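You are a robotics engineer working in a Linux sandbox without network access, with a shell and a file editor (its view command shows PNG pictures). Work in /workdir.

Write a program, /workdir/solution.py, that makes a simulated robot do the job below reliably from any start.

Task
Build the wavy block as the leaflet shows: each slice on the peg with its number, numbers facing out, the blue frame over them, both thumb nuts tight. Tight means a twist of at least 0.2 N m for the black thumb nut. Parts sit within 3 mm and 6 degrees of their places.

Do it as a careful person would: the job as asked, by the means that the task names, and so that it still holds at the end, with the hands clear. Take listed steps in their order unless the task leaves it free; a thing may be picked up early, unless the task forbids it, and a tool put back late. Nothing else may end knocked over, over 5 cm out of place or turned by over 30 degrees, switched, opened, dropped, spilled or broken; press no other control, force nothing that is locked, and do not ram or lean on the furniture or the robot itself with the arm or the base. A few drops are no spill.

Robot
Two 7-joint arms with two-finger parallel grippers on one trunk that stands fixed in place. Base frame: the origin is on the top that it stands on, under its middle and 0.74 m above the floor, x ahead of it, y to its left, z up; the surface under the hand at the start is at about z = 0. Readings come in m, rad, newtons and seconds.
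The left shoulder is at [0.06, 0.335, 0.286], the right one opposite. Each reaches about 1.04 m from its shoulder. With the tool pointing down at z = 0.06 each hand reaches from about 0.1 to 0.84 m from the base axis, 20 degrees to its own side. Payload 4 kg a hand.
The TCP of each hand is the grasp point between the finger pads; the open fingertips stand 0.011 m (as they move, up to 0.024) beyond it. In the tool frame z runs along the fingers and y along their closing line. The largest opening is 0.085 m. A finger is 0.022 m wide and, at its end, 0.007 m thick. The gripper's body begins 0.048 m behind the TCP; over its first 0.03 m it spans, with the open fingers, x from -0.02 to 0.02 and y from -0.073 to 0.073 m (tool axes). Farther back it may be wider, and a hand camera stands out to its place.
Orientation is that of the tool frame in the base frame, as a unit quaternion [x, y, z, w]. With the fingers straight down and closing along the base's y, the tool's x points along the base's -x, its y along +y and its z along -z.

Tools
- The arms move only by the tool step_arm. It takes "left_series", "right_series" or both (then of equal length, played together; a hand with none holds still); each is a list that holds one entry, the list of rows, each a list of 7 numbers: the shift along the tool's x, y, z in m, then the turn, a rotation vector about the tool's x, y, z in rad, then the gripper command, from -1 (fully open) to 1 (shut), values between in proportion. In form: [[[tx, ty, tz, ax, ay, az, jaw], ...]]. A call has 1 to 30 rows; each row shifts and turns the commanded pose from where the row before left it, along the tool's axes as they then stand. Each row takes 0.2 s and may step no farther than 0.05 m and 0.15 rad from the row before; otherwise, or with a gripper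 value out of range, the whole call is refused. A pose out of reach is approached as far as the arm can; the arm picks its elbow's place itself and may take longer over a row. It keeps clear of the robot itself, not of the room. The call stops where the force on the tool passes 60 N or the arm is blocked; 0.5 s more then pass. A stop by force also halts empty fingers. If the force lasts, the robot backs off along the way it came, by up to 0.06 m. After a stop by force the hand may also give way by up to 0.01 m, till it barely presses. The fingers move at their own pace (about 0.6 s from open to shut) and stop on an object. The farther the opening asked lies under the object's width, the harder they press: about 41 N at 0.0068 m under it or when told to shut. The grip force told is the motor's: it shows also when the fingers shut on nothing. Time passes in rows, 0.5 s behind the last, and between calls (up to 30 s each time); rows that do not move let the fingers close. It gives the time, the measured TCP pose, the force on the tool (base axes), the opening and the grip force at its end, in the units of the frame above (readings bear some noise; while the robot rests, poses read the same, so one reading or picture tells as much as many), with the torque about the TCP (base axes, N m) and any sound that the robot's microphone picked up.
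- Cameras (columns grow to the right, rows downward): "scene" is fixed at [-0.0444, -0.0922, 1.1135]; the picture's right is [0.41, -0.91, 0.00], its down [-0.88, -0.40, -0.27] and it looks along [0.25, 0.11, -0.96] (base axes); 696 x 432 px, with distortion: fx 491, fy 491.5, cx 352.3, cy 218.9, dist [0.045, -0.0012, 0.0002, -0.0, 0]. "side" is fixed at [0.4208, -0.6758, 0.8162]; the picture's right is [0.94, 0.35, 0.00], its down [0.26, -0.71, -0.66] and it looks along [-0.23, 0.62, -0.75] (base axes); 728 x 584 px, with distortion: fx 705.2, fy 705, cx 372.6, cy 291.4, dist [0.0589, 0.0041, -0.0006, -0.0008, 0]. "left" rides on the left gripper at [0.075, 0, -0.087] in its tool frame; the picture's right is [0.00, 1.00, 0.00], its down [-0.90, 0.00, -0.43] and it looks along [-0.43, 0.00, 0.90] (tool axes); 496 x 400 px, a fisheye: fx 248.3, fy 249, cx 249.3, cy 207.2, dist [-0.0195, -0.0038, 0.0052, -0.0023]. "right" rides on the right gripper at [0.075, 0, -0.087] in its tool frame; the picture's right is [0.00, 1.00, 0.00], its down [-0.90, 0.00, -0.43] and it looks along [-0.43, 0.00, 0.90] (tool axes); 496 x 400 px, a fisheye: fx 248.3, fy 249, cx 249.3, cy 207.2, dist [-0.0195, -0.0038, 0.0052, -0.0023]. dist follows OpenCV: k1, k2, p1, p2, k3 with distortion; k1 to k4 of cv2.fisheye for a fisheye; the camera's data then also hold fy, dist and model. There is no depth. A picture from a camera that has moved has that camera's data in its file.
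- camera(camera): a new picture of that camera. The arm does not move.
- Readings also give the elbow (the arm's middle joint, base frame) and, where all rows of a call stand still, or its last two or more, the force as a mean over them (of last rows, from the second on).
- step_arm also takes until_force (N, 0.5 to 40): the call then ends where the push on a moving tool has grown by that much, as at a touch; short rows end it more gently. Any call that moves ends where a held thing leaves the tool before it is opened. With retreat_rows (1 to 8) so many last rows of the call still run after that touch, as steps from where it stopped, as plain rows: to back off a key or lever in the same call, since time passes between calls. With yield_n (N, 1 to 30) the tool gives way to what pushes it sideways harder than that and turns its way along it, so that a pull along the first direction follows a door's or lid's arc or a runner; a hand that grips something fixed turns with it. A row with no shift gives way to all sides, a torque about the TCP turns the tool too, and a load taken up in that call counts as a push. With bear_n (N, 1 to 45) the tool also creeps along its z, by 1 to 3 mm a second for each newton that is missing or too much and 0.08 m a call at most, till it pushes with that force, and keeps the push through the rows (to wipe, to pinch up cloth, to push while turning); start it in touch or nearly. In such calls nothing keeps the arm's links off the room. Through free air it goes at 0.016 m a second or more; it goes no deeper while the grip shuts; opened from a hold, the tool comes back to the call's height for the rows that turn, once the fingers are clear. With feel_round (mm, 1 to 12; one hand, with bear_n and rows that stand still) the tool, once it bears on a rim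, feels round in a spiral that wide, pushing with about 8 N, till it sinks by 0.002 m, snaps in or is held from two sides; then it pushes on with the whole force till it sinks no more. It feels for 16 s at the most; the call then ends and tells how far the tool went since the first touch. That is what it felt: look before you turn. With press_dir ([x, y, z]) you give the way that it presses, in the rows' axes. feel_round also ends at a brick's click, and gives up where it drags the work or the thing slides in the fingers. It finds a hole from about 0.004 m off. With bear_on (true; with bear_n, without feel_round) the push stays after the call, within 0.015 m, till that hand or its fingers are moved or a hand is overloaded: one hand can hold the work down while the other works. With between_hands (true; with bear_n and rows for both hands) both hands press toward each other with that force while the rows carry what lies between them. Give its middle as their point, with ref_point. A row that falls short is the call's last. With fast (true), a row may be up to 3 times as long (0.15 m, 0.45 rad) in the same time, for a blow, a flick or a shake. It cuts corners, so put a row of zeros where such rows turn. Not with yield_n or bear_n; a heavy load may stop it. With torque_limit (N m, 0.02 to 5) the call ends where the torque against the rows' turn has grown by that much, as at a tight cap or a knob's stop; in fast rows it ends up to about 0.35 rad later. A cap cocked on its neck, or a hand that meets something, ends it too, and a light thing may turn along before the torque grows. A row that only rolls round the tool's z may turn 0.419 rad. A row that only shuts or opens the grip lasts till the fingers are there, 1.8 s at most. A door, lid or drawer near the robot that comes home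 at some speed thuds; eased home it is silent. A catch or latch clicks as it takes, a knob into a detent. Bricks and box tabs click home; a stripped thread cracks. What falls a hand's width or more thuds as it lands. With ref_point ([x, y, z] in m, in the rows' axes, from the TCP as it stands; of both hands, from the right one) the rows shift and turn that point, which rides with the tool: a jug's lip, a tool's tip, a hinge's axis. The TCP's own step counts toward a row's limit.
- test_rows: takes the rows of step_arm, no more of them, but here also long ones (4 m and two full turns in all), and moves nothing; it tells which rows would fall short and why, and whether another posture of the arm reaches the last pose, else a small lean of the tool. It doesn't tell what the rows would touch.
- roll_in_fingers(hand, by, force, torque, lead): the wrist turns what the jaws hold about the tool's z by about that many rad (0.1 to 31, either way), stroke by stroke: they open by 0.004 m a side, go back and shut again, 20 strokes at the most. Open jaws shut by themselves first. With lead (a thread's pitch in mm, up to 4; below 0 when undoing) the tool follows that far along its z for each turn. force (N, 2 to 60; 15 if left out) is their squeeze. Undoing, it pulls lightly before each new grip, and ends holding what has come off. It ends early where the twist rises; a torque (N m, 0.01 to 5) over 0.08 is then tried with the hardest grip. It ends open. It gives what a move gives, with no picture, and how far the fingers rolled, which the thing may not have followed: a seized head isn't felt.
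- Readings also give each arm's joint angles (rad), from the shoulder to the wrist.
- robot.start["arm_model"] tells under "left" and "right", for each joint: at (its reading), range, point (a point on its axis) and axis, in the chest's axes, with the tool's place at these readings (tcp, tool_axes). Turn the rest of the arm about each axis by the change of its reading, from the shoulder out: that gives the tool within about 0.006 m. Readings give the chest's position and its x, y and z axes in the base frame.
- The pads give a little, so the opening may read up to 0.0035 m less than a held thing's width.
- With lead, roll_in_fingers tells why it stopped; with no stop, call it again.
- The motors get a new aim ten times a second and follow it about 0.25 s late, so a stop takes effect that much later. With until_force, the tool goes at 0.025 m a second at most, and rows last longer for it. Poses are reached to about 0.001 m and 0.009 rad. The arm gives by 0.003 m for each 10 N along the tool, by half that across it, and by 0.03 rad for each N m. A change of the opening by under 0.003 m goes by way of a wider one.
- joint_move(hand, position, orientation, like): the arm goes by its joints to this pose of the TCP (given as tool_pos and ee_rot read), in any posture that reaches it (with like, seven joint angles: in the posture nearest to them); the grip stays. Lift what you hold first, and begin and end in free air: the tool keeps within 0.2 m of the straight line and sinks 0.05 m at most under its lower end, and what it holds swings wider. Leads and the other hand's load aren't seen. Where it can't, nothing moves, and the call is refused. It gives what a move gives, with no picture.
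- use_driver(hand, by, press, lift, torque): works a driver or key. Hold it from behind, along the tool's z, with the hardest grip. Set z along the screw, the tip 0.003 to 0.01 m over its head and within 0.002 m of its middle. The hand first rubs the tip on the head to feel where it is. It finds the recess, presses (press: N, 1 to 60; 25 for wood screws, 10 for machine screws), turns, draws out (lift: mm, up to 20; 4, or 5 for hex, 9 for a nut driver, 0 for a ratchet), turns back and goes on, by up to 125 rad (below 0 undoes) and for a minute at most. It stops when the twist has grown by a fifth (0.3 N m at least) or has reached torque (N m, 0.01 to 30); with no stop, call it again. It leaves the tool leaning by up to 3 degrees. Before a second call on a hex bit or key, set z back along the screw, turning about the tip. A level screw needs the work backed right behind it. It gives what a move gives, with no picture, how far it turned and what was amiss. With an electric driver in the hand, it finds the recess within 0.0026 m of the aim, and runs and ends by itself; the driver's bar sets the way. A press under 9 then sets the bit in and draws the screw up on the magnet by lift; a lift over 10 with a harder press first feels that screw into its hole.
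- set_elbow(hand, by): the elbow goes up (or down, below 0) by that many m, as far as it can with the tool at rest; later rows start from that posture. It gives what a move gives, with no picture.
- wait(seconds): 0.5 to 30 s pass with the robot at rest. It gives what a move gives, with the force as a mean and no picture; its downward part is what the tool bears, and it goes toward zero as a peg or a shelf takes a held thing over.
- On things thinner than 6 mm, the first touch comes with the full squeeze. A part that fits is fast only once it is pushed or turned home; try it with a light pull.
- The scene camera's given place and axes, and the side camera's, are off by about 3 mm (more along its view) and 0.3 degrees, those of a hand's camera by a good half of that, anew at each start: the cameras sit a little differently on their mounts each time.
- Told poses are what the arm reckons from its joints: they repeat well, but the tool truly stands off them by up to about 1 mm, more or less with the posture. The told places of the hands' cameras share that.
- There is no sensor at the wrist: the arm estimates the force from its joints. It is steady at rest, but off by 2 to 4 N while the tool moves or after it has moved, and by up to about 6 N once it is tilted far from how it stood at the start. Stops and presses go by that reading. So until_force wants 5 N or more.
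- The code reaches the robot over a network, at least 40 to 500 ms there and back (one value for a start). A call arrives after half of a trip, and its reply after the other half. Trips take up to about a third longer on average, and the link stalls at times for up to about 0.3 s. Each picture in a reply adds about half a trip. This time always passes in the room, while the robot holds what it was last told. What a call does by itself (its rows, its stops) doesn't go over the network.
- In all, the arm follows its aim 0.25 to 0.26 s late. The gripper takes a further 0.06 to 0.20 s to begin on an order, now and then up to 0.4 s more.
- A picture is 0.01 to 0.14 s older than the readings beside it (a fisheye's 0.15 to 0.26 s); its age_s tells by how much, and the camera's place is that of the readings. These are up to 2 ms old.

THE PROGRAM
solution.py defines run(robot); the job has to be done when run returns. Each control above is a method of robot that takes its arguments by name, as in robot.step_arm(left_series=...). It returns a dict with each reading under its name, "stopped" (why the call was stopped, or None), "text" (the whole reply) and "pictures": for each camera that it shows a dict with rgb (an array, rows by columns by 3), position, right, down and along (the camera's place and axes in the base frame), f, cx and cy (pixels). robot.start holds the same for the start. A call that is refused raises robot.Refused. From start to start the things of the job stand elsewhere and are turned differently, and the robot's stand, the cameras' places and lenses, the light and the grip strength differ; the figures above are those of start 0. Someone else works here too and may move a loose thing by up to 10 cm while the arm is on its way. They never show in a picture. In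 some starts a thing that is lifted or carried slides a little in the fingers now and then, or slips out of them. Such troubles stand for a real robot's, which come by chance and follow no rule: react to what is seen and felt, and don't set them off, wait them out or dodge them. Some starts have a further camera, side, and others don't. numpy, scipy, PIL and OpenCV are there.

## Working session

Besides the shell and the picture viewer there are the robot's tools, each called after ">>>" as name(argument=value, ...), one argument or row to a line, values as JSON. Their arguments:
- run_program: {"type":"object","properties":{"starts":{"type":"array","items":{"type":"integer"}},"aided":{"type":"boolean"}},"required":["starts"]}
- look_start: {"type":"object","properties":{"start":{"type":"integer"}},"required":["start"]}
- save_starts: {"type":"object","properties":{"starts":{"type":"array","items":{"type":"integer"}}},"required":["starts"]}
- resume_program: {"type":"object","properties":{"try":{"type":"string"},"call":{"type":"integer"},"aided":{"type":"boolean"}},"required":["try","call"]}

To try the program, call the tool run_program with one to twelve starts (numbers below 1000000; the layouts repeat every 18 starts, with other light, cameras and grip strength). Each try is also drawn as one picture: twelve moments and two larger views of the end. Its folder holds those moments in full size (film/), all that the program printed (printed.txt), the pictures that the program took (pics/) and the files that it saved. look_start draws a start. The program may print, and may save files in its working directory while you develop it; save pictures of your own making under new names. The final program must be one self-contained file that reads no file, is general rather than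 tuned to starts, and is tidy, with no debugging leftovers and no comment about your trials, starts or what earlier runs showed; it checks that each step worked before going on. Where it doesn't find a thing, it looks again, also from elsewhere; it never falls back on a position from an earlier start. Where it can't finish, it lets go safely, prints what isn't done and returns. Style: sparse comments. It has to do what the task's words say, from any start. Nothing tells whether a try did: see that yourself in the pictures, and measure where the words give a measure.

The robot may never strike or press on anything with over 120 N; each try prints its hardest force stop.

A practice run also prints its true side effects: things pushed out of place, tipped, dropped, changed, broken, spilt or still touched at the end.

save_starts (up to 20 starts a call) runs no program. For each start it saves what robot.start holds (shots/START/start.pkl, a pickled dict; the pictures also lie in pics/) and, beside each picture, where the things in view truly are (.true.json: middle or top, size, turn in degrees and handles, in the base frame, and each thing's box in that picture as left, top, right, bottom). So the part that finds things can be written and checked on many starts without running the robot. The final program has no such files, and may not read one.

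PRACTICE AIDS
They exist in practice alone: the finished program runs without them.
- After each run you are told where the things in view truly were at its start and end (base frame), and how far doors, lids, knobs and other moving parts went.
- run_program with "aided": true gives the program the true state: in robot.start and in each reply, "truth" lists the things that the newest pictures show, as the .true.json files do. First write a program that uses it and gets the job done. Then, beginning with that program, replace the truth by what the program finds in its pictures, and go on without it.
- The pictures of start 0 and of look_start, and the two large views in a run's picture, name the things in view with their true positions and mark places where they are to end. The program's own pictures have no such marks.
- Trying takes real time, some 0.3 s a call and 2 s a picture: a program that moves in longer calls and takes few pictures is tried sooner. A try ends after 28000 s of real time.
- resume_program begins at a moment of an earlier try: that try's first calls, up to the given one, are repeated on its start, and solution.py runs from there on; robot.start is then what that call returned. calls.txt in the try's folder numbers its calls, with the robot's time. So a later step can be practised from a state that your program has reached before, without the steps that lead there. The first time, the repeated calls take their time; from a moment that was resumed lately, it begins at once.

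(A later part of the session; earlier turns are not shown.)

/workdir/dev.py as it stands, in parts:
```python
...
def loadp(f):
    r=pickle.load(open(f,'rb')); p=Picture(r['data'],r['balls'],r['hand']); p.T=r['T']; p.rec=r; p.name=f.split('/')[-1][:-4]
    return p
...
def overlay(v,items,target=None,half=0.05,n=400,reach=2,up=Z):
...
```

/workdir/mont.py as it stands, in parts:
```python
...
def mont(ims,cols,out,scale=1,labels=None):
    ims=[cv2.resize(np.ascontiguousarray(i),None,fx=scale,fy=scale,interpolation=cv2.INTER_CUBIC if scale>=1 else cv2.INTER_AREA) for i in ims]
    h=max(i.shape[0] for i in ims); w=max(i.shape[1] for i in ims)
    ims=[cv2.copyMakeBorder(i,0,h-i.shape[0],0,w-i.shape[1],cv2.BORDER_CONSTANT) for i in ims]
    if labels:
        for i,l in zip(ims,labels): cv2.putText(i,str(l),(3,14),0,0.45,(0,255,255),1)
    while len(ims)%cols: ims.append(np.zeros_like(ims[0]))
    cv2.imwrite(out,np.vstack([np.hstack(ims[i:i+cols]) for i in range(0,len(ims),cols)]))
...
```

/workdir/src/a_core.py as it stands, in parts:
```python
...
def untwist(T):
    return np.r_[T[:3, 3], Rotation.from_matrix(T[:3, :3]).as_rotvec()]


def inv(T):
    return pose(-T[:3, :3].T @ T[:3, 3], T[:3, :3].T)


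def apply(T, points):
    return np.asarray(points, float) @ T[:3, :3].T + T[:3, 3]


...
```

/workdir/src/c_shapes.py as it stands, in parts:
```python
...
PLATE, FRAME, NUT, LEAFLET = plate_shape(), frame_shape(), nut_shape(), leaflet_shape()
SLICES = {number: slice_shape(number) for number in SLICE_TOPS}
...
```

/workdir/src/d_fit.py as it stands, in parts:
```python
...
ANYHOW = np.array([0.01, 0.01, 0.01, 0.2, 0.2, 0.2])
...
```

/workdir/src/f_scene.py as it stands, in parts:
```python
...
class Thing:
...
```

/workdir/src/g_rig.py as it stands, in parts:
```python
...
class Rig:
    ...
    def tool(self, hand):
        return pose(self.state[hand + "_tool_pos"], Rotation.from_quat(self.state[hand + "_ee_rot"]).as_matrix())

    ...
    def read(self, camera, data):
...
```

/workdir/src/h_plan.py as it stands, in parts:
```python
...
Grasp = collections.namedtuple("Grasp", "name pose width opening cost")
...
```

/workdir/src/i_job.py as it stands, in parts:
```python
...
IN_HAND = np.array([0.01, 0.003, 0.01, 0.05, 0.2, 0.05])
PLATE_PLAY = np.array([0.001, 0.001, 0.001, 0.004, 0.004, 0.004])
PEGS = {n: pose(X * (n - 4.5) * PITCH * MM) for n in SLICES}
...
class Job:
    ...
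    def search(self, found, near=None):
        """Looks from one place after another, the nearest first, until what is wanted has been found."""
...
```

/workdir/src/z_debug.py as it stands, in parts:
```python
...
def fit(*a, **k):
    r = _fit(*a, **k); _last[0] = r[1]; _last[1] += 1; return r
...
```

```bash
cd /workdir && grep -vE '^   #|picture p' runs/007_start0/printed.txt | cut -c1-200 | head -120
```

```text
     see: new ['plate(0.278,0.059,-90)', 'leaflet(0.474,0.049,-90)', 'frame(0.410,0.059,-88)', 'slice7(0.322,0.418,-29)', 'slice3(0.185,-0.174,65)', 'slice4(0.333,0.299,-67)', 'slice2(0.102,0.077,-122
CALIBRATED left plate [289.8 59.8 12.6 | -0.0 0.0 -90.0] mount [-0.4 -0.9 -0.5 | 0.1 -0.1 -0.0]
CALIBRATED right plate [291.6 59.3 12.6 | -0.0 0.0 -90.0] mount [0.4 1.0 1.2 | 0.0 0.1 0.0]
PLAN slice1(0.487,-0.204,74) left ('fit', 0.0, 0.0, 0.0) final=True goal=[0.2916 0.1244] q=[ 0.8885  1.0751  0.      0.6499  0.0001  1.4156 -2.1879] -> [ 0.7338  0.2684  0.      2.1773 -0.0007  0.696 
     follow slice1(0.488,-0.203,75) moved [1.5 -0.1 0.1 | -0.0 -0.0 0.1] there=True doubt=-1.32 support 0.51
     follow slice1(0.488,-0.202,75) moved [0.1 0.2 0.3 | -0.0 -0.2 -0.0] there=True doubt=-1.32 support 0.83
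     follow slice1(0.488,-0.202,75) moved [0.1 -0.0 0.4 | 0.0 0.0 0.1] there=True doubt=-1.32 support 0.74
     grip True off nominal [-0.4 -0.5 -1.2 | 0.2 -0.8 0.0] support 0.81 fits 1
     plate [-0.1 -0.4 -0.3 | 0.0 0.0 0.0] support 0.88
     error [-0.3 -1.0 89.7 | 0.4 -1.0 0.2]
     grip True off nominal [-0.1 -0.5 -0.6 | 0.5 -0.8 -0.1] support 0.78 fits 1
     plate [-0.4 -0.7 -0.1 | 0.0 0.0 -0.1] support 0.83
     error [3.7 -0.1 13.3 | 0.2 -0.0 -0.3]
     grip True off nominal [-0.2 -0.6 -0.9 | 0.2 -0.8 0.0] support 0.76 fits 1
     plate [-0.2 -0.8 0.1 | 0.0 0.0 -0.0] support 0.83
     error [-0.2 -0.2 10.7 | -0.3 0.4 0.2]
     grip True off nominal [-0.1 -0.5 -0.6 | 0.4 -0.8 -0.1] support 0.78 fits 1
     plate [-0.2 -0.5 -0.3 | 0.0 0.0 -0.0] support 0.82
     error [0.1 1.1 8.7 | 0.2 -0.1 0.2]
     grip True off nominal [-0.0 -0.5 -0.5 | 0.6 -0.7 -0.2] support 0.79 fits 1
     plate [-0.1 -0.7 0.1 | 0.0 0.0 -0.0] support 0.82
     error [-0.4 0.4 10.9 | 0.3 0.1 0.0]
     grip True off nominal [-0.1 -0.5 -0.6 | 0.4 -0.8 -0.1] support 0.75 fits 1
     plate [-0.2 -0.7 0.0 | 0.0 0.0 -0.0] support 0.83
     error [0.8 0.1 8.7 | -0.0 -0.2 -0.3]
     grip True off nominal [-0.0 -0.5 -0.5 | 0.5 -0.8 -0.2] support 0.76 fits 1
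     plate [-0.3 -0.5 -0.2 | 0.0 0.0 -0.0] support 0.84
     error [0.2 0.5 11.1 | 0.0 -0.2 -0.3]
     grip True off nominal [-0.1 -0.5 -0.6 | 0.5 -0.8 -0.1] support 0.77 fits 1
     plate [-0.3 -0.6 -0.3 | 0.0 0.0 -0.0] support 0.84
     error [0.7 -0.0 8.8 | 0.1 -0.2 0.2]
     grip True off nominal [-0.0 -0.4 -0.5 | 0.6 -0.7 -0.2] support 0.78 fits 1
     plate [-0.3 -0.5 0.0 | 0.0 0.1 -0.0] support 0.82
     error [0.5 -0.4 11.1 | 0.1 -0.1 0.2]
     grip True off nominal [-0.0 -0.5 -0.5 | 0.4 -0.7 -0.1] support 0.78 fits 1
     plate [-0.3 -0.6 -0.2 | 0.0 0.1 -0.0] support 0.82
     error [0.1 0.4 8.9 | -0.0 -0.1 0.2]
trying again: the slice does not go onto its place
     grip True off nominal [-0.3 -0.5 -0.9 | 0.3 -0.4 -0.4] support 0.76 fits 1
     grip True off nominal [-0.3 -0.8 -0.9 | -0.3 -0.5 0.2] support 0.74 fits 1
PLAN slice1(0.470,0.334,-90) left ('fit', 0.0, 0.0, 0.0) final=True goal=[0.2898 0.1249] q=[-0.0011  0.4668  0.      1.8966  0.      0.7782  1.5719] -> [ 0.7368  0.2654  0.      2.1817 -0.0001  0.6949
     follow slice1(0.470,0.333,-90) moved [1.1 -0.3 0.1 | 0.1 -0.1 0.2] there=True doubt=-1.32 support 0.76
     follow slice1(0.469,0.334,-90) moved [-0.6 -0.7 -0.1 | 0.0 0.0 -0.1] there=True doubt=-1.32 support 0.76
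     follow slice1(0.469,0.334,-90) moved [-0.3 0.4 0.3 | 0.0 0.2 0.3] there=True doubt=-1.32 support 0.72
     grip True off nominal [-0.5 -0.5 -0.9 | 0.3 -0.9 -0.8] support 0.85 fits 1
     plate [-0.2 -0.1 -0.1 | 0.0 0.0 -0.0] support 0.89
     error [-0.1 -1.1 89.7 | 0.1 -1.1 -1.1]
     grip True off nominal [0.0 -0.7 0.3 | 0.3 -0.4 -1.0] support 0.77 fits 1
     plate [-0.2 -0.5 -0.0 | 0.0 0.1 -0.1] support 0.83
     error [3.2 -0.1 14.0 | 0.2 0.6 -0.1]
     grip True off nominal [-0.1 -0.7 0.1 | 0.3 -0.6 -1.1] support 0.79 fits 1
     plate [-0.3 -0.7 -0.2 | 0.0 0.0 -0.0] support 0.83
     error [0.3 0.3 10.5 | 0.0 -0.4 0.1]
     grip True off nominal [-0.1 -0.7 0.1 | 0.3 -0.5 -1.1] support 0.75 fits 1
     plate [-0.2 -0.5 -0.2 | 0.0 0.0 -0.0] support 0.82
     error [-0.2 0.1 8.1 | -0.3 0.2 0.0]
     grip True off nominal [-0.2 -0.6 -0.1 | 0.3 -0.6 -1.1] support 0.75 fits 1
     plate [-0.3 -0.6 -0.4 | 0.0 0.0 -0.0] support 0.82
     error [-0.3 0.2 10.8 | -0.2 0.1 0.1]
     grip True off nominal [-0.2 -0.7 0.2 | 0.4 -0.3 -0.9] support 0.14 fits 27
     plate [-0.2 -0.8 -0.2 | 0.0 0.0 -0.0] support 0.82
     error [-0.5 0.0 0.6 | 0.3 0.6 0.2]
     plate [-0.2 -0.4 -0.4 | -0.0 0.0 -0.0] support 0.90
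SEATED slice1(0.290,0.125,-90) support 0.81
PLAN slice2(0.102,0.077,-122) right ('ends', 0.0, np.float64(0.0), np.float64(3.141592653589793)) final=False goal=[ 0.17   -0.0556] q=[ 1.4639  0.4701  0.      1.9003 -0.0005  0.7717 -0.456 ] -> [ 1.
     follow slice2(0.114,0.078,-122) moved [-7.2 9.6 -0.0 | -0.0 -0.1 -0.1] there=True doubt=-2.28 support 0.50
     follow slice2(0.113,0.078,-122) moved [1.0 -0.8 0.4 | -0.1 -0.1 0.1] there=True doubt=-2.28 support 0.75
     follow slice2(0.114,0.078,-122) moved [-0.5 0.9 0.0 | 0.1 0.0 0.1] there=True doubt=-4.08 support 0.36
     grip True off nominal [-0.2 0.5 -0.6 | -0.2 0.7 0.2] support 0.88 fits 1
     grip True off nominal [0.0 0.2 -0.8 | -0.6 0.9 -0.1] support 0.84 fits 1
PLAN slice2(0.170,-0.056,180) left ('fit', 0.0, 0.0, 0.0) final=True goal=[0.2916 0.1058] q=[1.3018 0.4487 0.     1.9301 0.     0.7628 1.8398] -> [ 0.7762  0.292   0.      2.1401 -0.0007  0.7095  0.79
     follow slice2(0.172,-0.055,180) moved [-2.0 -0.6 -0.2 | 0.0 0.0 -0.1] there=True doubt=-4.08 support 0.73
     follow slice2(0.172,-0.055,180) moved [-0.2 -0.3 0.3 | 0.1 -0.0 0.0] there=True doubt=-4.08 support 0.81
     follow slice2(0.172,-0.055,180) moved [0.1 -0.2 0.4 | 0.1 0.0 0.0] there=True doubt=-4.08 support 0.84
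     grip True off nominal [-0.6 -0.5 -0.7 | 0.6 -0.2 0.3] support 0.83 fits 1
     plate [-0.1 -0.3 -0.5 | 0.0 0.0 -0.0] support 0.90
     error [-0.1 -0.3 90.1 | 0.8 -0.4 0.0]
     grip True off nominal [-0.7 -0.6 -0.6 | 0.3 -0.1 0.5] support 0.80 fits 1
     plate [-0.3 -0.8 0.0 | 0.0 0.0 -0.0] support 0.85
     error [2.7 -0.5 12.5 | -0.4 0.5 0.7]
     grip True off nominal [-0.6 -0.6 -0.6 | 0.4 -0.2 0.4] support 0.72 fits 1
     plate [-0.2 -0.6 0.0 | 0.0 0.0 -0.0] support 0.85
     error [-0.1 0.3 11.2 | 0.0 -0.3 -0.2]
     grip True off nominal [-0.7 -0.6 -0.6 | 0.3 -0.1 0.5] support 0.71 fits 1
     plate [-0.4 -0.5 0.0 | 0.0 0.1 -0.0] support 0.84
     error [0.0 0.2 8.2 | -0.2 0.2 -0.2]
     grip True off nominal [-0.5 -0.5 -0.4 | 0.6 -0.1 0.2] support 0.74 fits 1
     plate [-0.5 -0.6 -0.1 | 0.0 0.0 -0.0] support 0.85
     error [-0.1 -0.0 11.3 | 0.1 0.2 -0.4]
     grip True off nominal [-0.7 -0.6 -0.6 | 0.3 -0.1 0.5] support 0.72 fits 1
     plate [-0.3 -0.5 -0.1 | 0.0 0.1 -0.0] support 0.85
     error [-0.5 -0.4 8.1 | -0.3 0.2 0.3]
     grip True off nominal [-0.6 -0.6 -0.5 | 0.4 -0.1 0.4] support 0.77 fits 1
     plate [-0.4 -0.6 -0.3 | 0.0 0.0 0.0] support 0.84
     error [0.2 -0.1 11.7 | -0.2 0.1 0.2]
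     grip True off nominal [-1.1 -0.7 -1.3 | -0.5 -0.4 1.0] support 0.71 fits 1
     plate [-0.4 -0.5 -0.1 | 0.1 0.1 -0.0] support 0.85
     error [-0.3 -0.2 7.5 | -0.9 -0.6 0.8]
     grip True off nominal [-1.0 -0.7 -1.2 | -0.2 -0.4 0.9] support 0.72 fits 1
     plate [-0.2 -0.4 0.3 | 0.0 0.0 -0.0] support 0.84
     error [-0.3 -0.2 11.1 | -0.5 -0.6 0.7]
     grip True off nominal [-0.8 -0.6 -0.7 | 0.3 -0.1 0.5] support 0.74 fits 1
     plate [-0.1 -0.5 -0.1 | 0.1 0.0 -0.0] support 0.85
     error [-0.2 0.2 8.1 | 0.6 0.6 -0.7]
trying again: the slice does not go onto its place
     grip True off nominal [-0.5 -0.6 -0.3 | 0.5 0.2 0.4] support 0.82 fits 1
     grip True off nominal [-0.4 -0.7 -0.2 | 0.4 0.3 0.5] support 0.82 fits 1
PLAN slice2(0.140,-0.026,0) left ('fit', 0.0, 0.0, 0.0) final=True goal=[0.2898 0.1063] q=[ 1.3328  0.3892  0.      2.0377  0.      0.7147 -1.3328] -> [ 0.7793  0.2891  0.      2.1445 -0.0001  0.7083 
     follow slice2(0.140,-0.025,-0) moved [-0.2 0.3 -0.2 | -0.0 0.1 -0.1] there=True doubt=-4.08 support 0.84
     follow slice2(0.140,-0.025,0) moved [-0.3 0.3 -0.0 | 0.0 0.1 0.1] there=True doubt=-4.08 support 0.83
     follow slice2(0.139,-0.026,-0) moved [-0.2 -0.5 0.8 | 0.0 -0.0 -0.2] there=True doubt=-4.08 support 0.75
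     grip True off nominal [0.7 -0.6 -0.6 | 0.2 -0.4 -0.5] support 0.84 fits 1
     plate [0.0 -0.5 -0.2 | -0.0 0.0 -0.0] support 0.91
     error [0.9 -0.8 90.2 | 0.1 -0.5 -0.5]
     grip True off nominal [0.7 -0.5 -0.4 | 0.4 -0.3 -0.5] support 0.77 fits 1
     plate [-0.3 -0.6 -0.2 | 0.0 0.0 -0.1] support 0.85
     error [2.4 0.5 12.7 | 0.1 0.1 0.1]
     grip True off nominal [0.6 -0.4 -0.5 | 0.5 -0.3 -0.5] support 0.77 fits 1
     plate [-0.1 -0.8 -0.1 | 0.0 0.0 -0.0] support 0.85
     error [0.9 -0.2 11.4 | 0.2 0.1 -0.0]
```

View /workdir/runs/007_start0/film.png

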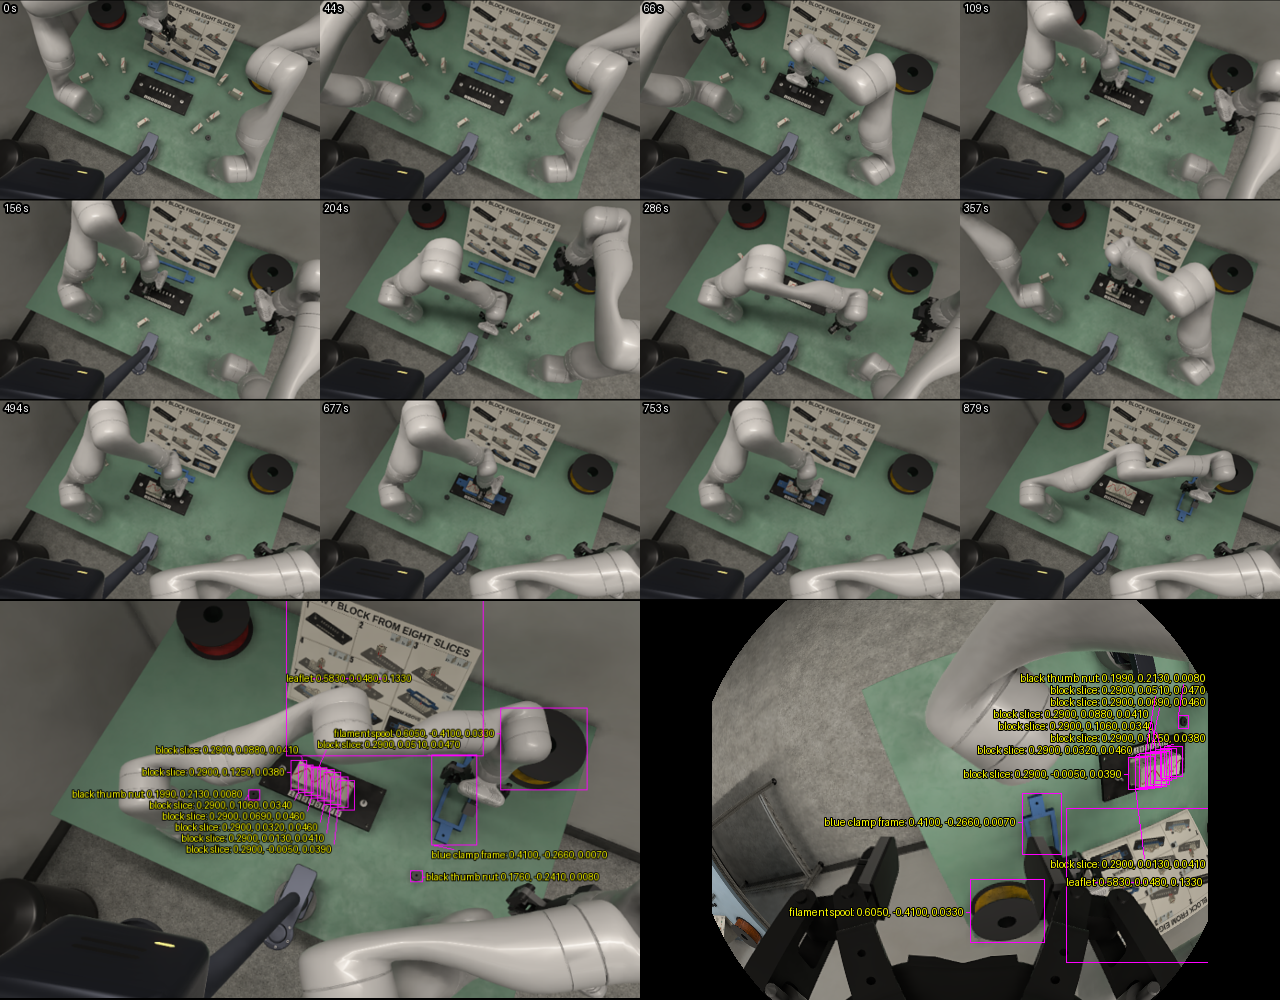

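```bash
cd /workdir && ls -l --time-style=full-iso runs/007_start0/p001.pkl runs/007_start0/p222.pkl runs/007_start2/p001.pkl runs/007_start2/p179.pkl runs/007_start*/film.png; cat > st1.py <<'E'
import re,sys,glob
for d in sys.argv[1:]:
  for f in sorted(glob.glob(f'runs/{d}*/printed.txt')):
    L=open(f).read().split('\n'); name=''
    for i,l in enumerate(L):
        if l.startswith('PLAN'): name=' '.join(l.split()[1:3]); name=re.sub(r'\(.*\)','',name)
        if ("'until_force': 9" in l or 'feel_round' in l) and l.startswith('   #'):
            nxt=[x for x in L[i+1:i+6] if 'error' in x]; prv=[x for x in L[i-5:i] if 'error' in x]
            print(f[5:-12],name,prv[-1].strip() if prv else '','->',nxt[0].strip() if nxt else '', re.search(r'F=\[.*?\]',l).group(0))
E
python3 st1.py 007
```

```text
-rw-r--r-- 1 agent agent 1497715 1970-01-01 00:00:00.000000000 +0000 runs/007_start0/film.png
-rw-r--r-- 1 agent agent  940525 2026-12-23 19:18:44.319706342 +0000 runs/007_start0/p001.pkl
-rw-r--r-- 1 agent agent  644254 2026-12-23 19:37:05.171359932 +0000 runs/007_start0/p222.pkl
-rw-r--r-- 1 agent agent 1316047 1970-01-01 00:00:00.000000000 +0000 runs/007_start2/film.png
-rw-r--r-- 1 agent agent  940519 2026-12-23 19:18:44.611606111 +0000 runs/007_start2/p001.pkl
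-rw-r--r-- 1 agent agent  644091 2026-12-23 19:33:16.647134579 +0000 runs/007_start2/p179.pkl
007_start0 slice1 left error [-0.2 -0.2 10.7 | -0.3 0.4 0.2] -> error [0.1 1.1 8.7 | 0.2 -0.1 0.2] F=[2.1, -0.7, 1.8]
007_start0 slice1 left error [-0.4 0.4 10.9 | 0.3 0.1 0.0] -> error [0.8 0.1 8.7 | -0.0 -0.2 -0.3] F=[1.1, -0.4, 2.0]
007_start0 slice1 left error [0.2 0.5 11.1 | 0.0 -0.2 -0.3] -> error [0.7 -0.0 8.8 | 0.1 -0.2 0.2] F=[1.3, -0.8, 2.0]
007_start0 slice1 left error [0.5 -0.4 11.1 | 0.1 -0.1 0.2] -> error [0.1 0.4 8.9 | -0.0 -0.1 0.2] F=[1.2, -0.9, 1.4]
007_start0 slice1 left error [0.3 0.3 10.5 | 0.0 -0.4 0.1] -> error [-0.2 0.1 8.1 | -0.3 0.2 0.0] F=[0.4, 0.8, 0.7]
007_start0 slice1 left error [-0.3 0.2 10.8 | -0.2 0.1 0.1] -> error [-0.5 0.0 0.6 | 0.3 0.6 0.2] F=[0.7, -0.2, 1.9]
007_start0 slice2 left error [-0.1 0.3 11.2 | 0.0 -0.3 -0.2] -> error [0.0 0.2 8.2 | -0.2 0.2 -0.2] F=[1.0, 1.3, 2.7]
007_start0 slice2 left error [-0.1 -0.0 11.3 | 0.1 0.2 -0.4] -> error [-0.5 -0.4 8.1 | -0.3 0.2 0.3] F=[0.2, 0.0, 1.5]
007_start0 slice2 left error [0.2 -0.1 11.7 | -0.2 0.1 0.2] -> error [-0.3 -0.2 7.5 | -0.9 -0.6 0.8] F=[0.1, 1.6, 1.7]
007_start0 slice2 left error [-0.3 -0.2 11.1 | -0.5 -0.6 0.7] -> error [-0.2 0.2 8.1 | 0.6 0.6 -0.7] F=[0.2, 0.5, 1.8]
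007_start0 slice2 left error [0.9 -0.2 11.4 | 0.2 0.1 -0.0] -> error [-1.5 0.2 -1.6 | -0.2 -0.3 0.2] F=[1.4, 0.7, 0.9]
007_start0 slice3 left error [0.2 -0.1 11.8 | -0.0 -0.1 0.2] -> error [-0.3 0.2 1.0 | 1.0 1.0 -0.6] F=[-1.5, 1.9, 6.8]
007_start0 slice4 right error [-0.1 0.4 11.1 | -0.4 0.2 -0.0] -> error [-0.9 -0.4 8.2 | -0.0 0.4 0.0] F=[1.1, -3.1, 0.0]
007_start0 slice4 right error [-0.0 -0.3 10.1 | 0.1 0.3 -0.1] -> error [-0.7 -0.2 8.2 | -0.3 -0.3 0.1] F=[-0.4, -1.3, 0.6]
007_start0 slice4 right error [-0.3 -0.3 11.3 | -0.1 -0.3 -0.1] -> error [0.1 1.6 0.3 | -0.1 0.5 0.8] F=[1.4, -1.7, 6.9]
007_start0 slice5 right error [-1.1 0.1 11.3 | -0.3 0.2 -0.3] -> error [1.1 0.1 8.4 | 0.1 0.2 0.4] F=[1.6, -1.1, -0.6]
007_start0 slice5 right error [1.0 0.1 10.1 | 0.1 0.2 0.4] -> error [-0.8 0.2 0.0 | -0.2 0.3 0.1] F=[-1.3, 0.7, 1.9]
007_start0 slice6 left error [-0.4 -0.1 10.7 | -0.1 0.1 -0.2] -> error [0.5 0.0 8.0 | 0.0 -0.4 0.5] F=[0.2, -0.4, 2.3]
007_start0 slice6 left error [0.3 0.1 10.8 | 0.2 -0.5 0.3] -> error [0.1 -0.1 8.1 | -0.2 0.4 0.0] F=[0.7, 0.0, 2.0]
007_start0 slice6 left error [-0.1 -0.2 11.0 | -0.2 0.3 -0.2] -> error [0.0 0.0 7.9 | 0.1 -0.2 0.4] F=[1.1, 1.1, 2.1]
007_start0 slice6 left error [0.1 -0.1 10.7 | 0.0 -0.2 0.3] -> error [0.2 -0.0 8.1 | -0.2 0.4 0.0] F=[0.7, 0.6, 2.2]
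007_start0 slice6 left error [0.2 0.3 11.2 | 0.2 0.1 -0.1] -> error [-1.2 -0.2 -1.0 | -0.2 0.1 0.1] F=[-0.1, 0.6, 2.0]
007_start0 slice7 left error [-0.8 0.6 10.3 | -0.4 -0.4 -0.0] -> error [0.7 -0.2 8.8 | -0.1 -0.2 -0.1] F=[0.3, 0.6, 1.8]
007_start0 slice7 left error [0.8 -0.4 11.0 | -0.1 -0.2 -0.1] -> error [-1.0 -0.0 -0.6 | -0.3 0.1 0.6] F=[0.7, -0.4, 2.2]
007_start0 slice8 left error [0.4 0.3 11.0 | -0.0 -0.2 -0.3] -> error [-0.3 0.4 7.5 | 0.4 0.2 0.2] F=[0.8, 0.6, 2.5]
007_start0 slice8 left error [-0.3 -0.7 10.7 | 0.4 0.1 0.2] -> error [0.7 0.9 7.9 | -0.1 -0.2 0.3] F=[1.0, 0.5, 1.3]
007_start0 slice8 left error [0.5 0.7 10.6 | -0.1 -0.3 0.3] -> error [-1.5 0.3 -1.6 | 0.1 0.1 -0.2] F=[0.9, 2.7, 5.6]
007_start0 frame left error [-0.1 -0.0 67.1 | -0.2 0.2 0.3] -> error [0.5 0.3 25.9 | -0.1 0.4 0.0] F=[0.5, -0.6, 1.8]
007_start0 frame left error [0.5 0.3 25.9 | -0.1 0.4 0.0] ->  F=[0.2, 0.4, 4.0]
007_start0 frame left error [-0.4 0.0 66.1 | 0.2 0.1 -0.2] -> error [1.0 0.3 26.3 | -0.1 0.4 -0.1] F=[0.5, 0.1, 1.4]
007_start0 frame left error [1.0 0.3 26.3 | -0.1 0.4 -0.1] ->  F=[1.0, -1.5, 1.7]
007_start0 frame left error [-0.1 0.2 66.3 | 0.1 -0.1 -0.3] -> error [0.6 0.3 26.2 | -0.3 0.2 -0.3] F=[0.5, -0.2, 0.8]
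007_start0 frame left error [0.6 0.3 26.2 | -0.3 0.2 -0.3] ->  F=[1.4, -0.5, 3.4]
007_start0 frame left error [1.0 -0.4 89.1 | 0.6 0.4 -0.4] -> error [-0.4 -0.6 26.4 | 0.7 0.7 0.3] F=[1.9, 0.3, 0.4]
007_start0 frame left error [-0.4 -0.6 26.4 | 0.7 0.7 0.3] ->  F=[0.4, -0.3, 2.3]
007_start0 frame left error [-0.7 -0.1 66.3 | 0.0 0.1 0.2] -> error [0.9 -0.3 26.2 | -0.1 0.5 -0.2] F=[-0.3, 0.8, 0.5]
007_start0 frame left error [0.9 -0.3 26.2 | -0.1 0.5 -0.2] ->  F=[0.7, -0.8, 0.8]
007_start0 frame left error [0.9 0.1 67.7 | 0.1 -0.2 -0.2] -> error [-0.1 -0.1 26.0 | -0.5 0.6 0.4] F=[0.4, 0.1, 0.5]
007_start0 frame left error [-0.1 -0.1 26.0 | -0.5 0.6 0.4] ->  F=[0.6, -1.0, 2.3]
007_start0 frame left error [1.0 -0.3 89.5 | 0.4 0.0 -0.1] -> error [-0.2 -1.0 26.5 | -1.3 0.5 -0.1] F=[0.4, -0.3, 0.9]
007_start0 frame left error [0.0 -0.1 26.5 | 0.3 0.2 0.0] ->  F=[0.0, -1.2, 2.6]
007_start0 frame left error [-0.3 0.2 67.0 | 0.2 0.1 0.0] -> error [0.7 -0.1 27.2 | -1.7 0.5 -0.4] F=[1.2, -0.7, 0.5]
007_start0 frame left error [0.3 -0.0 26.5 | -0.5 0.3 0.1] ->  F=[0.7, 0.7, 1.3]
007_start2 slice1 right error [0.5 -0.4 11.1 | 0.0 -0.4 -0.2] -> error [-0.9 0.5 0.3 | -0.0 1.0 -0.1] F=[-1.4, -1.2, 5.0]
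007_start2 slice2 right error [0.3 0.7 11.3 | -0.4 0.0 0.3] -> error [-1.7 -0.5 -1.7 | -0.0 0.2 0.1] F=[1.0, 1.2, 3.3]
007_start2 slice3 left error [0.2 0.2 11.2 | 0.5 0.3 -0.1] -> error [0.3 -0.5 -1.4 | -0.4 -0.2 0.1] F=[-0.5, -0.9, 3.6]
007_start2 slice4 left error [0.6 0.4 11.2 | -0.0 -0.1 -0.3] -> error [0.4 -0.3 2.1 | 0.8 1.5 -0.2] F=[0.8, 0.5, 4.2]
007_start2 slice4 left error [-1.0 -0.1 5.6 | 0.1 0.2 0.0] -> error [-0.1 -0.2 7.7 | -0.1 0.5 0.4] F=[0.8, 1.3, -1.0]
007_start2 slice4 left error [0.6 0.2 11.4 | 0.1 0.4 0.3] -> error [-0.3 -0.1 0.9 | 0.4 0.7 0.1] F=[0.7, 1.1, 6.7]
007_start2 slice5 left error [0.2 -0.2 11.8 | -0.2 0.3 0.1] -> error [-0.1 0.9 7.8 | 0.2 0.2 -0.4] F=[1.1, 0.6, 0.6]
007_start2 slice5 left error [-0.1 0.8 10.5 | 0.1 0.0 -0.4] -> error [0.4 -0.6 2.0 | 0.4 1.3 -0.0] F=[0.9, 1.0, 1.6]
007_start2 slice5 left error [-0.3 0.3 11.3 | 0.1 -0.0 -0.0] -> error [0.6 0.1 8.1 | 0.0 0.1 -0.1] F=[1.6, 0.6, -1.1]
007_start2 slice5 left error [0.6 0.1 10.9 | 0.1 0.0 -0.1] -> error [-1.0 0.2 -1.1 | -0.1 0.0 0.5] F=[1.3, -0.2, 1.6]
007_start2 slice6 left error [1.0 0.1 11.5 | 0.1 0.1 0.3] -> error [-1.1 0.4 -0.7 | 0.2 0.4 0.6] F=[-0.1, 1.0, 5.0]
007_start2 slice7 left error [0.6 0.7 11.2 | -0.2 -0.2 -0.0] -> error [-1.1 -0.1 -0.5 | -0.3 0.2 0.1] F=[0.9, 1.6, 1.1]
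007_start2 slice8 right error [0.0 0.0 10.7 | -0.2 0.0 -0.1] -> error [-0.5 -0.7 7.9 | -0.3 0.3 -0.0] F=[0.4, -2.0, 0.8]
007_start2 slice8 right error [-0.4 -0.8 9.9 | -0.2 0.0 -0.1] -> error [-0.1 0.6 7.7 | 0.2 -0.2 -0.1] F=[-1.8, -1.1, 0.2]
007_start2 slice8 right error [-0.0 0.6 10.6 | 0.3 -0.2 -0.1] -> error [0.2 -0.2 7.5 | -0.1 0.1 -0.1] F=[-1.3, -0.7, 0.9]
007_start2 slice8 right error [0.4 -0.1 10.9 | -0.1 0.2 -0.1] -> error [-0.6 -0.5 7.6 | -0.0 -0.1 0.2] F=[-1.5, -0.9, 0.3]
007_start2 slice8 right error [-0.6 0.3 10.9 | 0.1 0.2 0.1] -> error [-1.3 -0.0 -1.6 | 0.1 -0.2 0.0] F=[-2.2, 3.7, 2.9]
007_start2 frame right error [-0.5 -0.9 90.1 | 0.8 -0.1 0.3] -> error [0.7 0.5 26.1 | -0.8 0.1 -0.1] F=[-0.8, 0.1, -1.3]
007_start2 frame right error [0.7 0.5 26.1 | -0.8 0.1 -0.1] ->  F=[-1.1, -0.5, 0.7]
007_start2 frame right error [-0.7 0.2 66.8 | -0.3 0.0 0.5] -> error [1.4 -0.2 25.3 | -0.4 0.2 0.0] F=[0.3, 0.2, 0.3]
007_start2 frame right error [0.1 0.0 26.8 | 0.4 0.3 0.0] ->  F=[-0.6, -1.4, 0.8]
007_start2 frame right error [0.1 -0.2 67.8 | -0.1 0.0 0.0] -> error [0.3 0.2 25.1 | 0.9 -0.3 0.0] F=[-2.3, -0.7, -2.2]
007_start2 frame right error [0.3 0.2 25.1 | 0.9 -0.3 0.0] ->  F=[-2.1, -1.2, 0.8]
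007_start2 frame right error [0.3 -0.0 67.1 | -0.1 -0.0 -0.1] -> error [-0.1 0.4 25.2 | 0.7 0.1 -0.0] F=[0.0, -0.3, -1.1]
007_start2 frame right error [-0.1 0.4 25.2 | 0.7 0.1 -0.0] -> error [0.5 -0.2 20.7 | 0.1 -0.0 0.4] F=[-1.3, -2.0, -1.3]
007_start2 frame right error [0.7 -0.5 25.9 | -0.6 -0.1 0.4] ->  F=[-2.2, -2.1, 5.5]
007_start2 frame right error [0.3 0.5 66.2 | -0.3 0.0 0.3] -> error [0.2 0.5 26.5 | -0.5 0.5 -0.4] F=[0.5, 1.1, -0.7]
007_start2 frame right error [0.2 0.5 26.5 | -0.5 0.5 -0.4] ->  F=[-1.7, 1.3, 0.2]
007_start2 frame right error [-0.1 -0.1 89.5 | -0.8 -0.0 -0.3] -> error [0.7 0.4 25.5 | 0.6 0.3 0.2] F=[-2.0, 0.6, -1.7]
007_start2 frame right error [0.7 0.4 25.5 | 0.6 0.3 0.2] ->  F=[0.4, -1.9, 3.1]
007_start2 frame right error [0.1 -0.7 67.2 | -0.1 0.0 0.2] -> error [-0.6 0.7 26.0 | -0.4 0.5 -0.4] F=[-0.4, -0.7, -1.8]
007_start2 frame right error [-0.6 0.7 26.0 | -0.4 0.5 -0.4] ->  F=[-2.2, -2.5, 6.0]
007_start2 frame right error [0.9 1.4 67.5 | 0.3 0.1 0.0] -> error [-0.7 0.1 25.9 | 0.7 0.3 0.1] F=[-1.1, 0.6, -1.6]
007_start2 frame right error [-0.7 0.1 25.9 | 0.7 0.3 0.1] ->  F=[-1.4, -1.4, 1.0]
```

```bash
cd /workdir && cat >> dev.py <<'E'
SH={'plate':PLATE,'leaflet':LEAFLET,'frame':FRAME,'nut':NUT}
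def things_of(rec):
    out=[]
    for d in rec['things']:
        t=Thing(d['kind'],SLICES[d['shape']] if d['kind']=='slice' else SH[d['kind']],d['T'])
        t.number,t.hand,t.grip,t.home,t.blur,t.votes=d['number'],d['hand'],d['grip'],d['home'],d['blur'],d['votes']
        t.hold=d['hold'] and Grasp(*d['hold']); out.append(t)
    return out
def P(run,st,k):
    p=loadp(f'/workdir/runs/{int(run):03d}_start{st}/p{k:03d}.pkl'); p.things=things_of(p.rec); p.held=next((t for t in p.things if t.hand),None); return p
def ov(p,n=640,kinds=('slice','frame','nut','plate')):
    return overlay(p,[(t.shape,t.T) for t in p.things if t.kind in kinds],n=n)
def mm(T):
    v=untwist(T); return f'[{v[0]*1e3:.1f} {v[1]*1e3:.1f} {v[2]*1e3:.1f} | {np.degrees(v[3]):.1f} {np.degrees(v[4]):.1f} {np.degrees(v[5]):.1f}]'
E
python3 - <<'E'
from dev import *
ims=[ov(P(7,0,k),660,('frame','plate')) for k in (216,217,219,220)]
mont(ims,2,'v/a.png')
for k in (214,215,216,217,218,219,220):
    p=P(7,0,k); t=p.held
    if t:
        o=[(u.shape,u.T) for u in p.things if u is not t]
        T,s,w=fit(t.shape,t.T,[p],IN_HAND,others=o,axes=p.tool[:3,:3]); print(k,mm(inv(t.T)@T),s,w)
E
```

```text
215 [0.9 -0.4 -0.5 | 0.7 0.0 -0.2] 0.7863499501297342 199.0
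216 [0.0 -0.0 0.0 | 0.1 -0.0 0.0] 0.8056651735799363 197.0
217 [0.2 -0.4 1.0 | -0.8 0.8 0.1] 0.805527438764252 110.0
218 [0.0 0.4 -0.9 | 0.4 -0.5 -0.1] 0.7533041267066837 105.0
219 [-0.1 -0.4 1.0 | -0.5 0.3 0.1] 0.7682782553901587 110.0
220 [-0.0 -0.0 0.0 | 0.2 0.0 0.1] 0.7937737900054888 48.0
```

View /workdir/v/a.png

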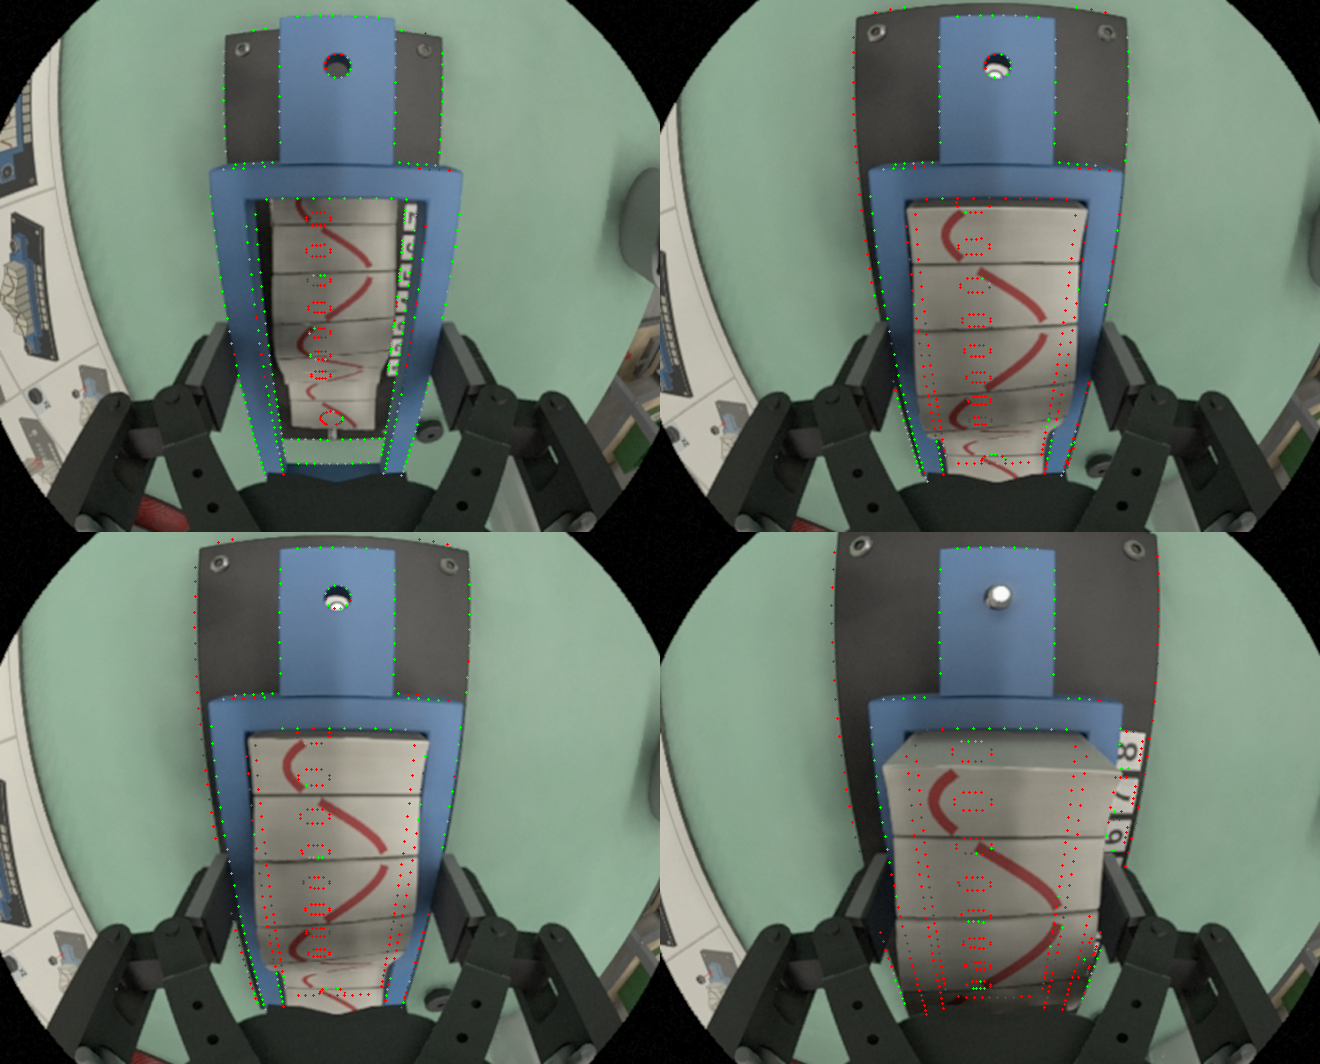

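```bash
cd /workdir && cat > t22.py <<'E'
from dev import *
import re
ims=[];res={}
for st in (0,2):
    L=open(f'runs/007_start{st}/printed.txt').read().split('\n')
    for i,l in enumerate(L):
        if l.startswith('SEATED'):
            ks=[int(re.search(r'p(\d+)',x.split()[1]).group(1)) for x in L[i-12:i] if 'picture p' in x][-2:]
            out=''
            for k in ks:
                p=P(7,st,k); pl=next(t for t in p.things if t.kind=='plate'); n=int(l.split('slice')[1][0]); t=next(t for t in p.things if t.number==n)
                Tp,s,_=fit(PLATE,pl.T,[p],PLATE_PLAY,(3,2,1.5),[(u.shape,u.T) for u in p.things if u is not pl])
                g=Tp@PEGS[n]; T,s,_=fit(t.shape,g,[p],ANYHOW,others=[(u.shape,u.T) for u in p.things if u not in (pl,t)])
                out+=f' {mm(inv(g)@T)} {s:.2f}'
                if k==ks[0] and len(ims)<4 and n in (2,6): ims.append(overlay(p,[(t.shape,g)],apply(g,(0,0,.03)),0.042,640,up=-g[:3,0]))
            print(st,n,p.hand,out)
mont(ims,2,'v/a.png')
E
python3 t22.py
```

```text
0 1 left  [-0.6 0.0 0.5 | 0.3 0.5 0.2] 0.68 [-0.6 0.4 -0.4 | 0.6 0.5 -0.4] 0.81
0 2 left  [-0.8 0.1 -0.3 | 0.2 0.1 0.0] 0.78 [-1.3 0.3 -1.5 | 0.5 0.8 0.4] 0.69
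0 3 left  [-0.6 0.3 0.2 | 0.8 0.7 -0.4] 0.76 [-0.5 0.2 -1.1 | -0.4 0.6 0.2] 0.71
0 4 right  [-0.6 -0.3 -0.1 | -0.0 0.3 0.7] 0.80 [-0.8 -0.2 -0.8 | 0.4 0.5 -0.1] 0.78
0 5 right  [-1.1 0.3 -0.6 | 0.1 0.1 -0.1] 0.85 [-0.9 0.2 -1.2 | 0.2 -0.1 -0.0] 0.78
0 6 left  [-0.7 -0.1 0.0 | 0.2 0.4 0.1] 0.75 [-0.7 0.3 -0.7 | 0.3 0.3 0.3] 0.80
0 7 left  [-0.6 0.1 0.5 | 0.3 0.7 0.7] 0.70 [-0.7 0.3 -1.3 | 0.3 0.1 0.7] 0.78
0 8 left  [-0.6 0.0 -0.0 | 0.3 0.7 -0.3] 0.76 [-0.7 0.3 -1.0 | 0.2 0.5 -0.1] 0.77
2 1 right  [-0.9 0.5 0.3 | -0.0 1.0 -0.1] 0.82 [-1.1 0.3 -0.9 | 0.1 0.4 -0.5] 0.83
2 2 right  [-0.9 -0.2 -0.0 | -0.2 0.7 0.4] 0.85 [-0.5 -0.3 -1.1 | -0.4 0.6 -0.2] 0.81
2 3 left  [-1.8 0.4 -1.1 | -0.1 -0.0 -0.1] 0.77 [-1.1 0.2 -0.8 | -0.5 0.9 0.4] 0.73
2 4 left  [-0.3 -0.1 0.9 | 0.4 0.8 0.1] 0.76 [-0.6 0.1 -0.8 | -0.2 0.9 0.7] 0.82
2 5 left  [-0.8 0.3 -0.6 | 0.0 0.1 0.4] 0.85 [-0.5 0.3 -0.7 | 0.1 0.2 0.3] 0.82
2 6 left  [-1.0 0.4 -0.5 | 0.2 0.3 0.7] 0.77 [-0.5 0.2 -0.4 | -0.2 0.4 0.5] 0.80
2 7 left  [-0.5 -0.2 0.8 | 0.1 0.6 -0.1] 0.89 [-0.7 0.1 -1.5 | 0.2 0.5 0.4] 0.81
2 8 right  [-0.8 0.1 -0.6 | -0.0 0.1 0.1] 0.88 [-0.4 0.0 -0.4 | 0.3 0.4 0.1] 0.85
```

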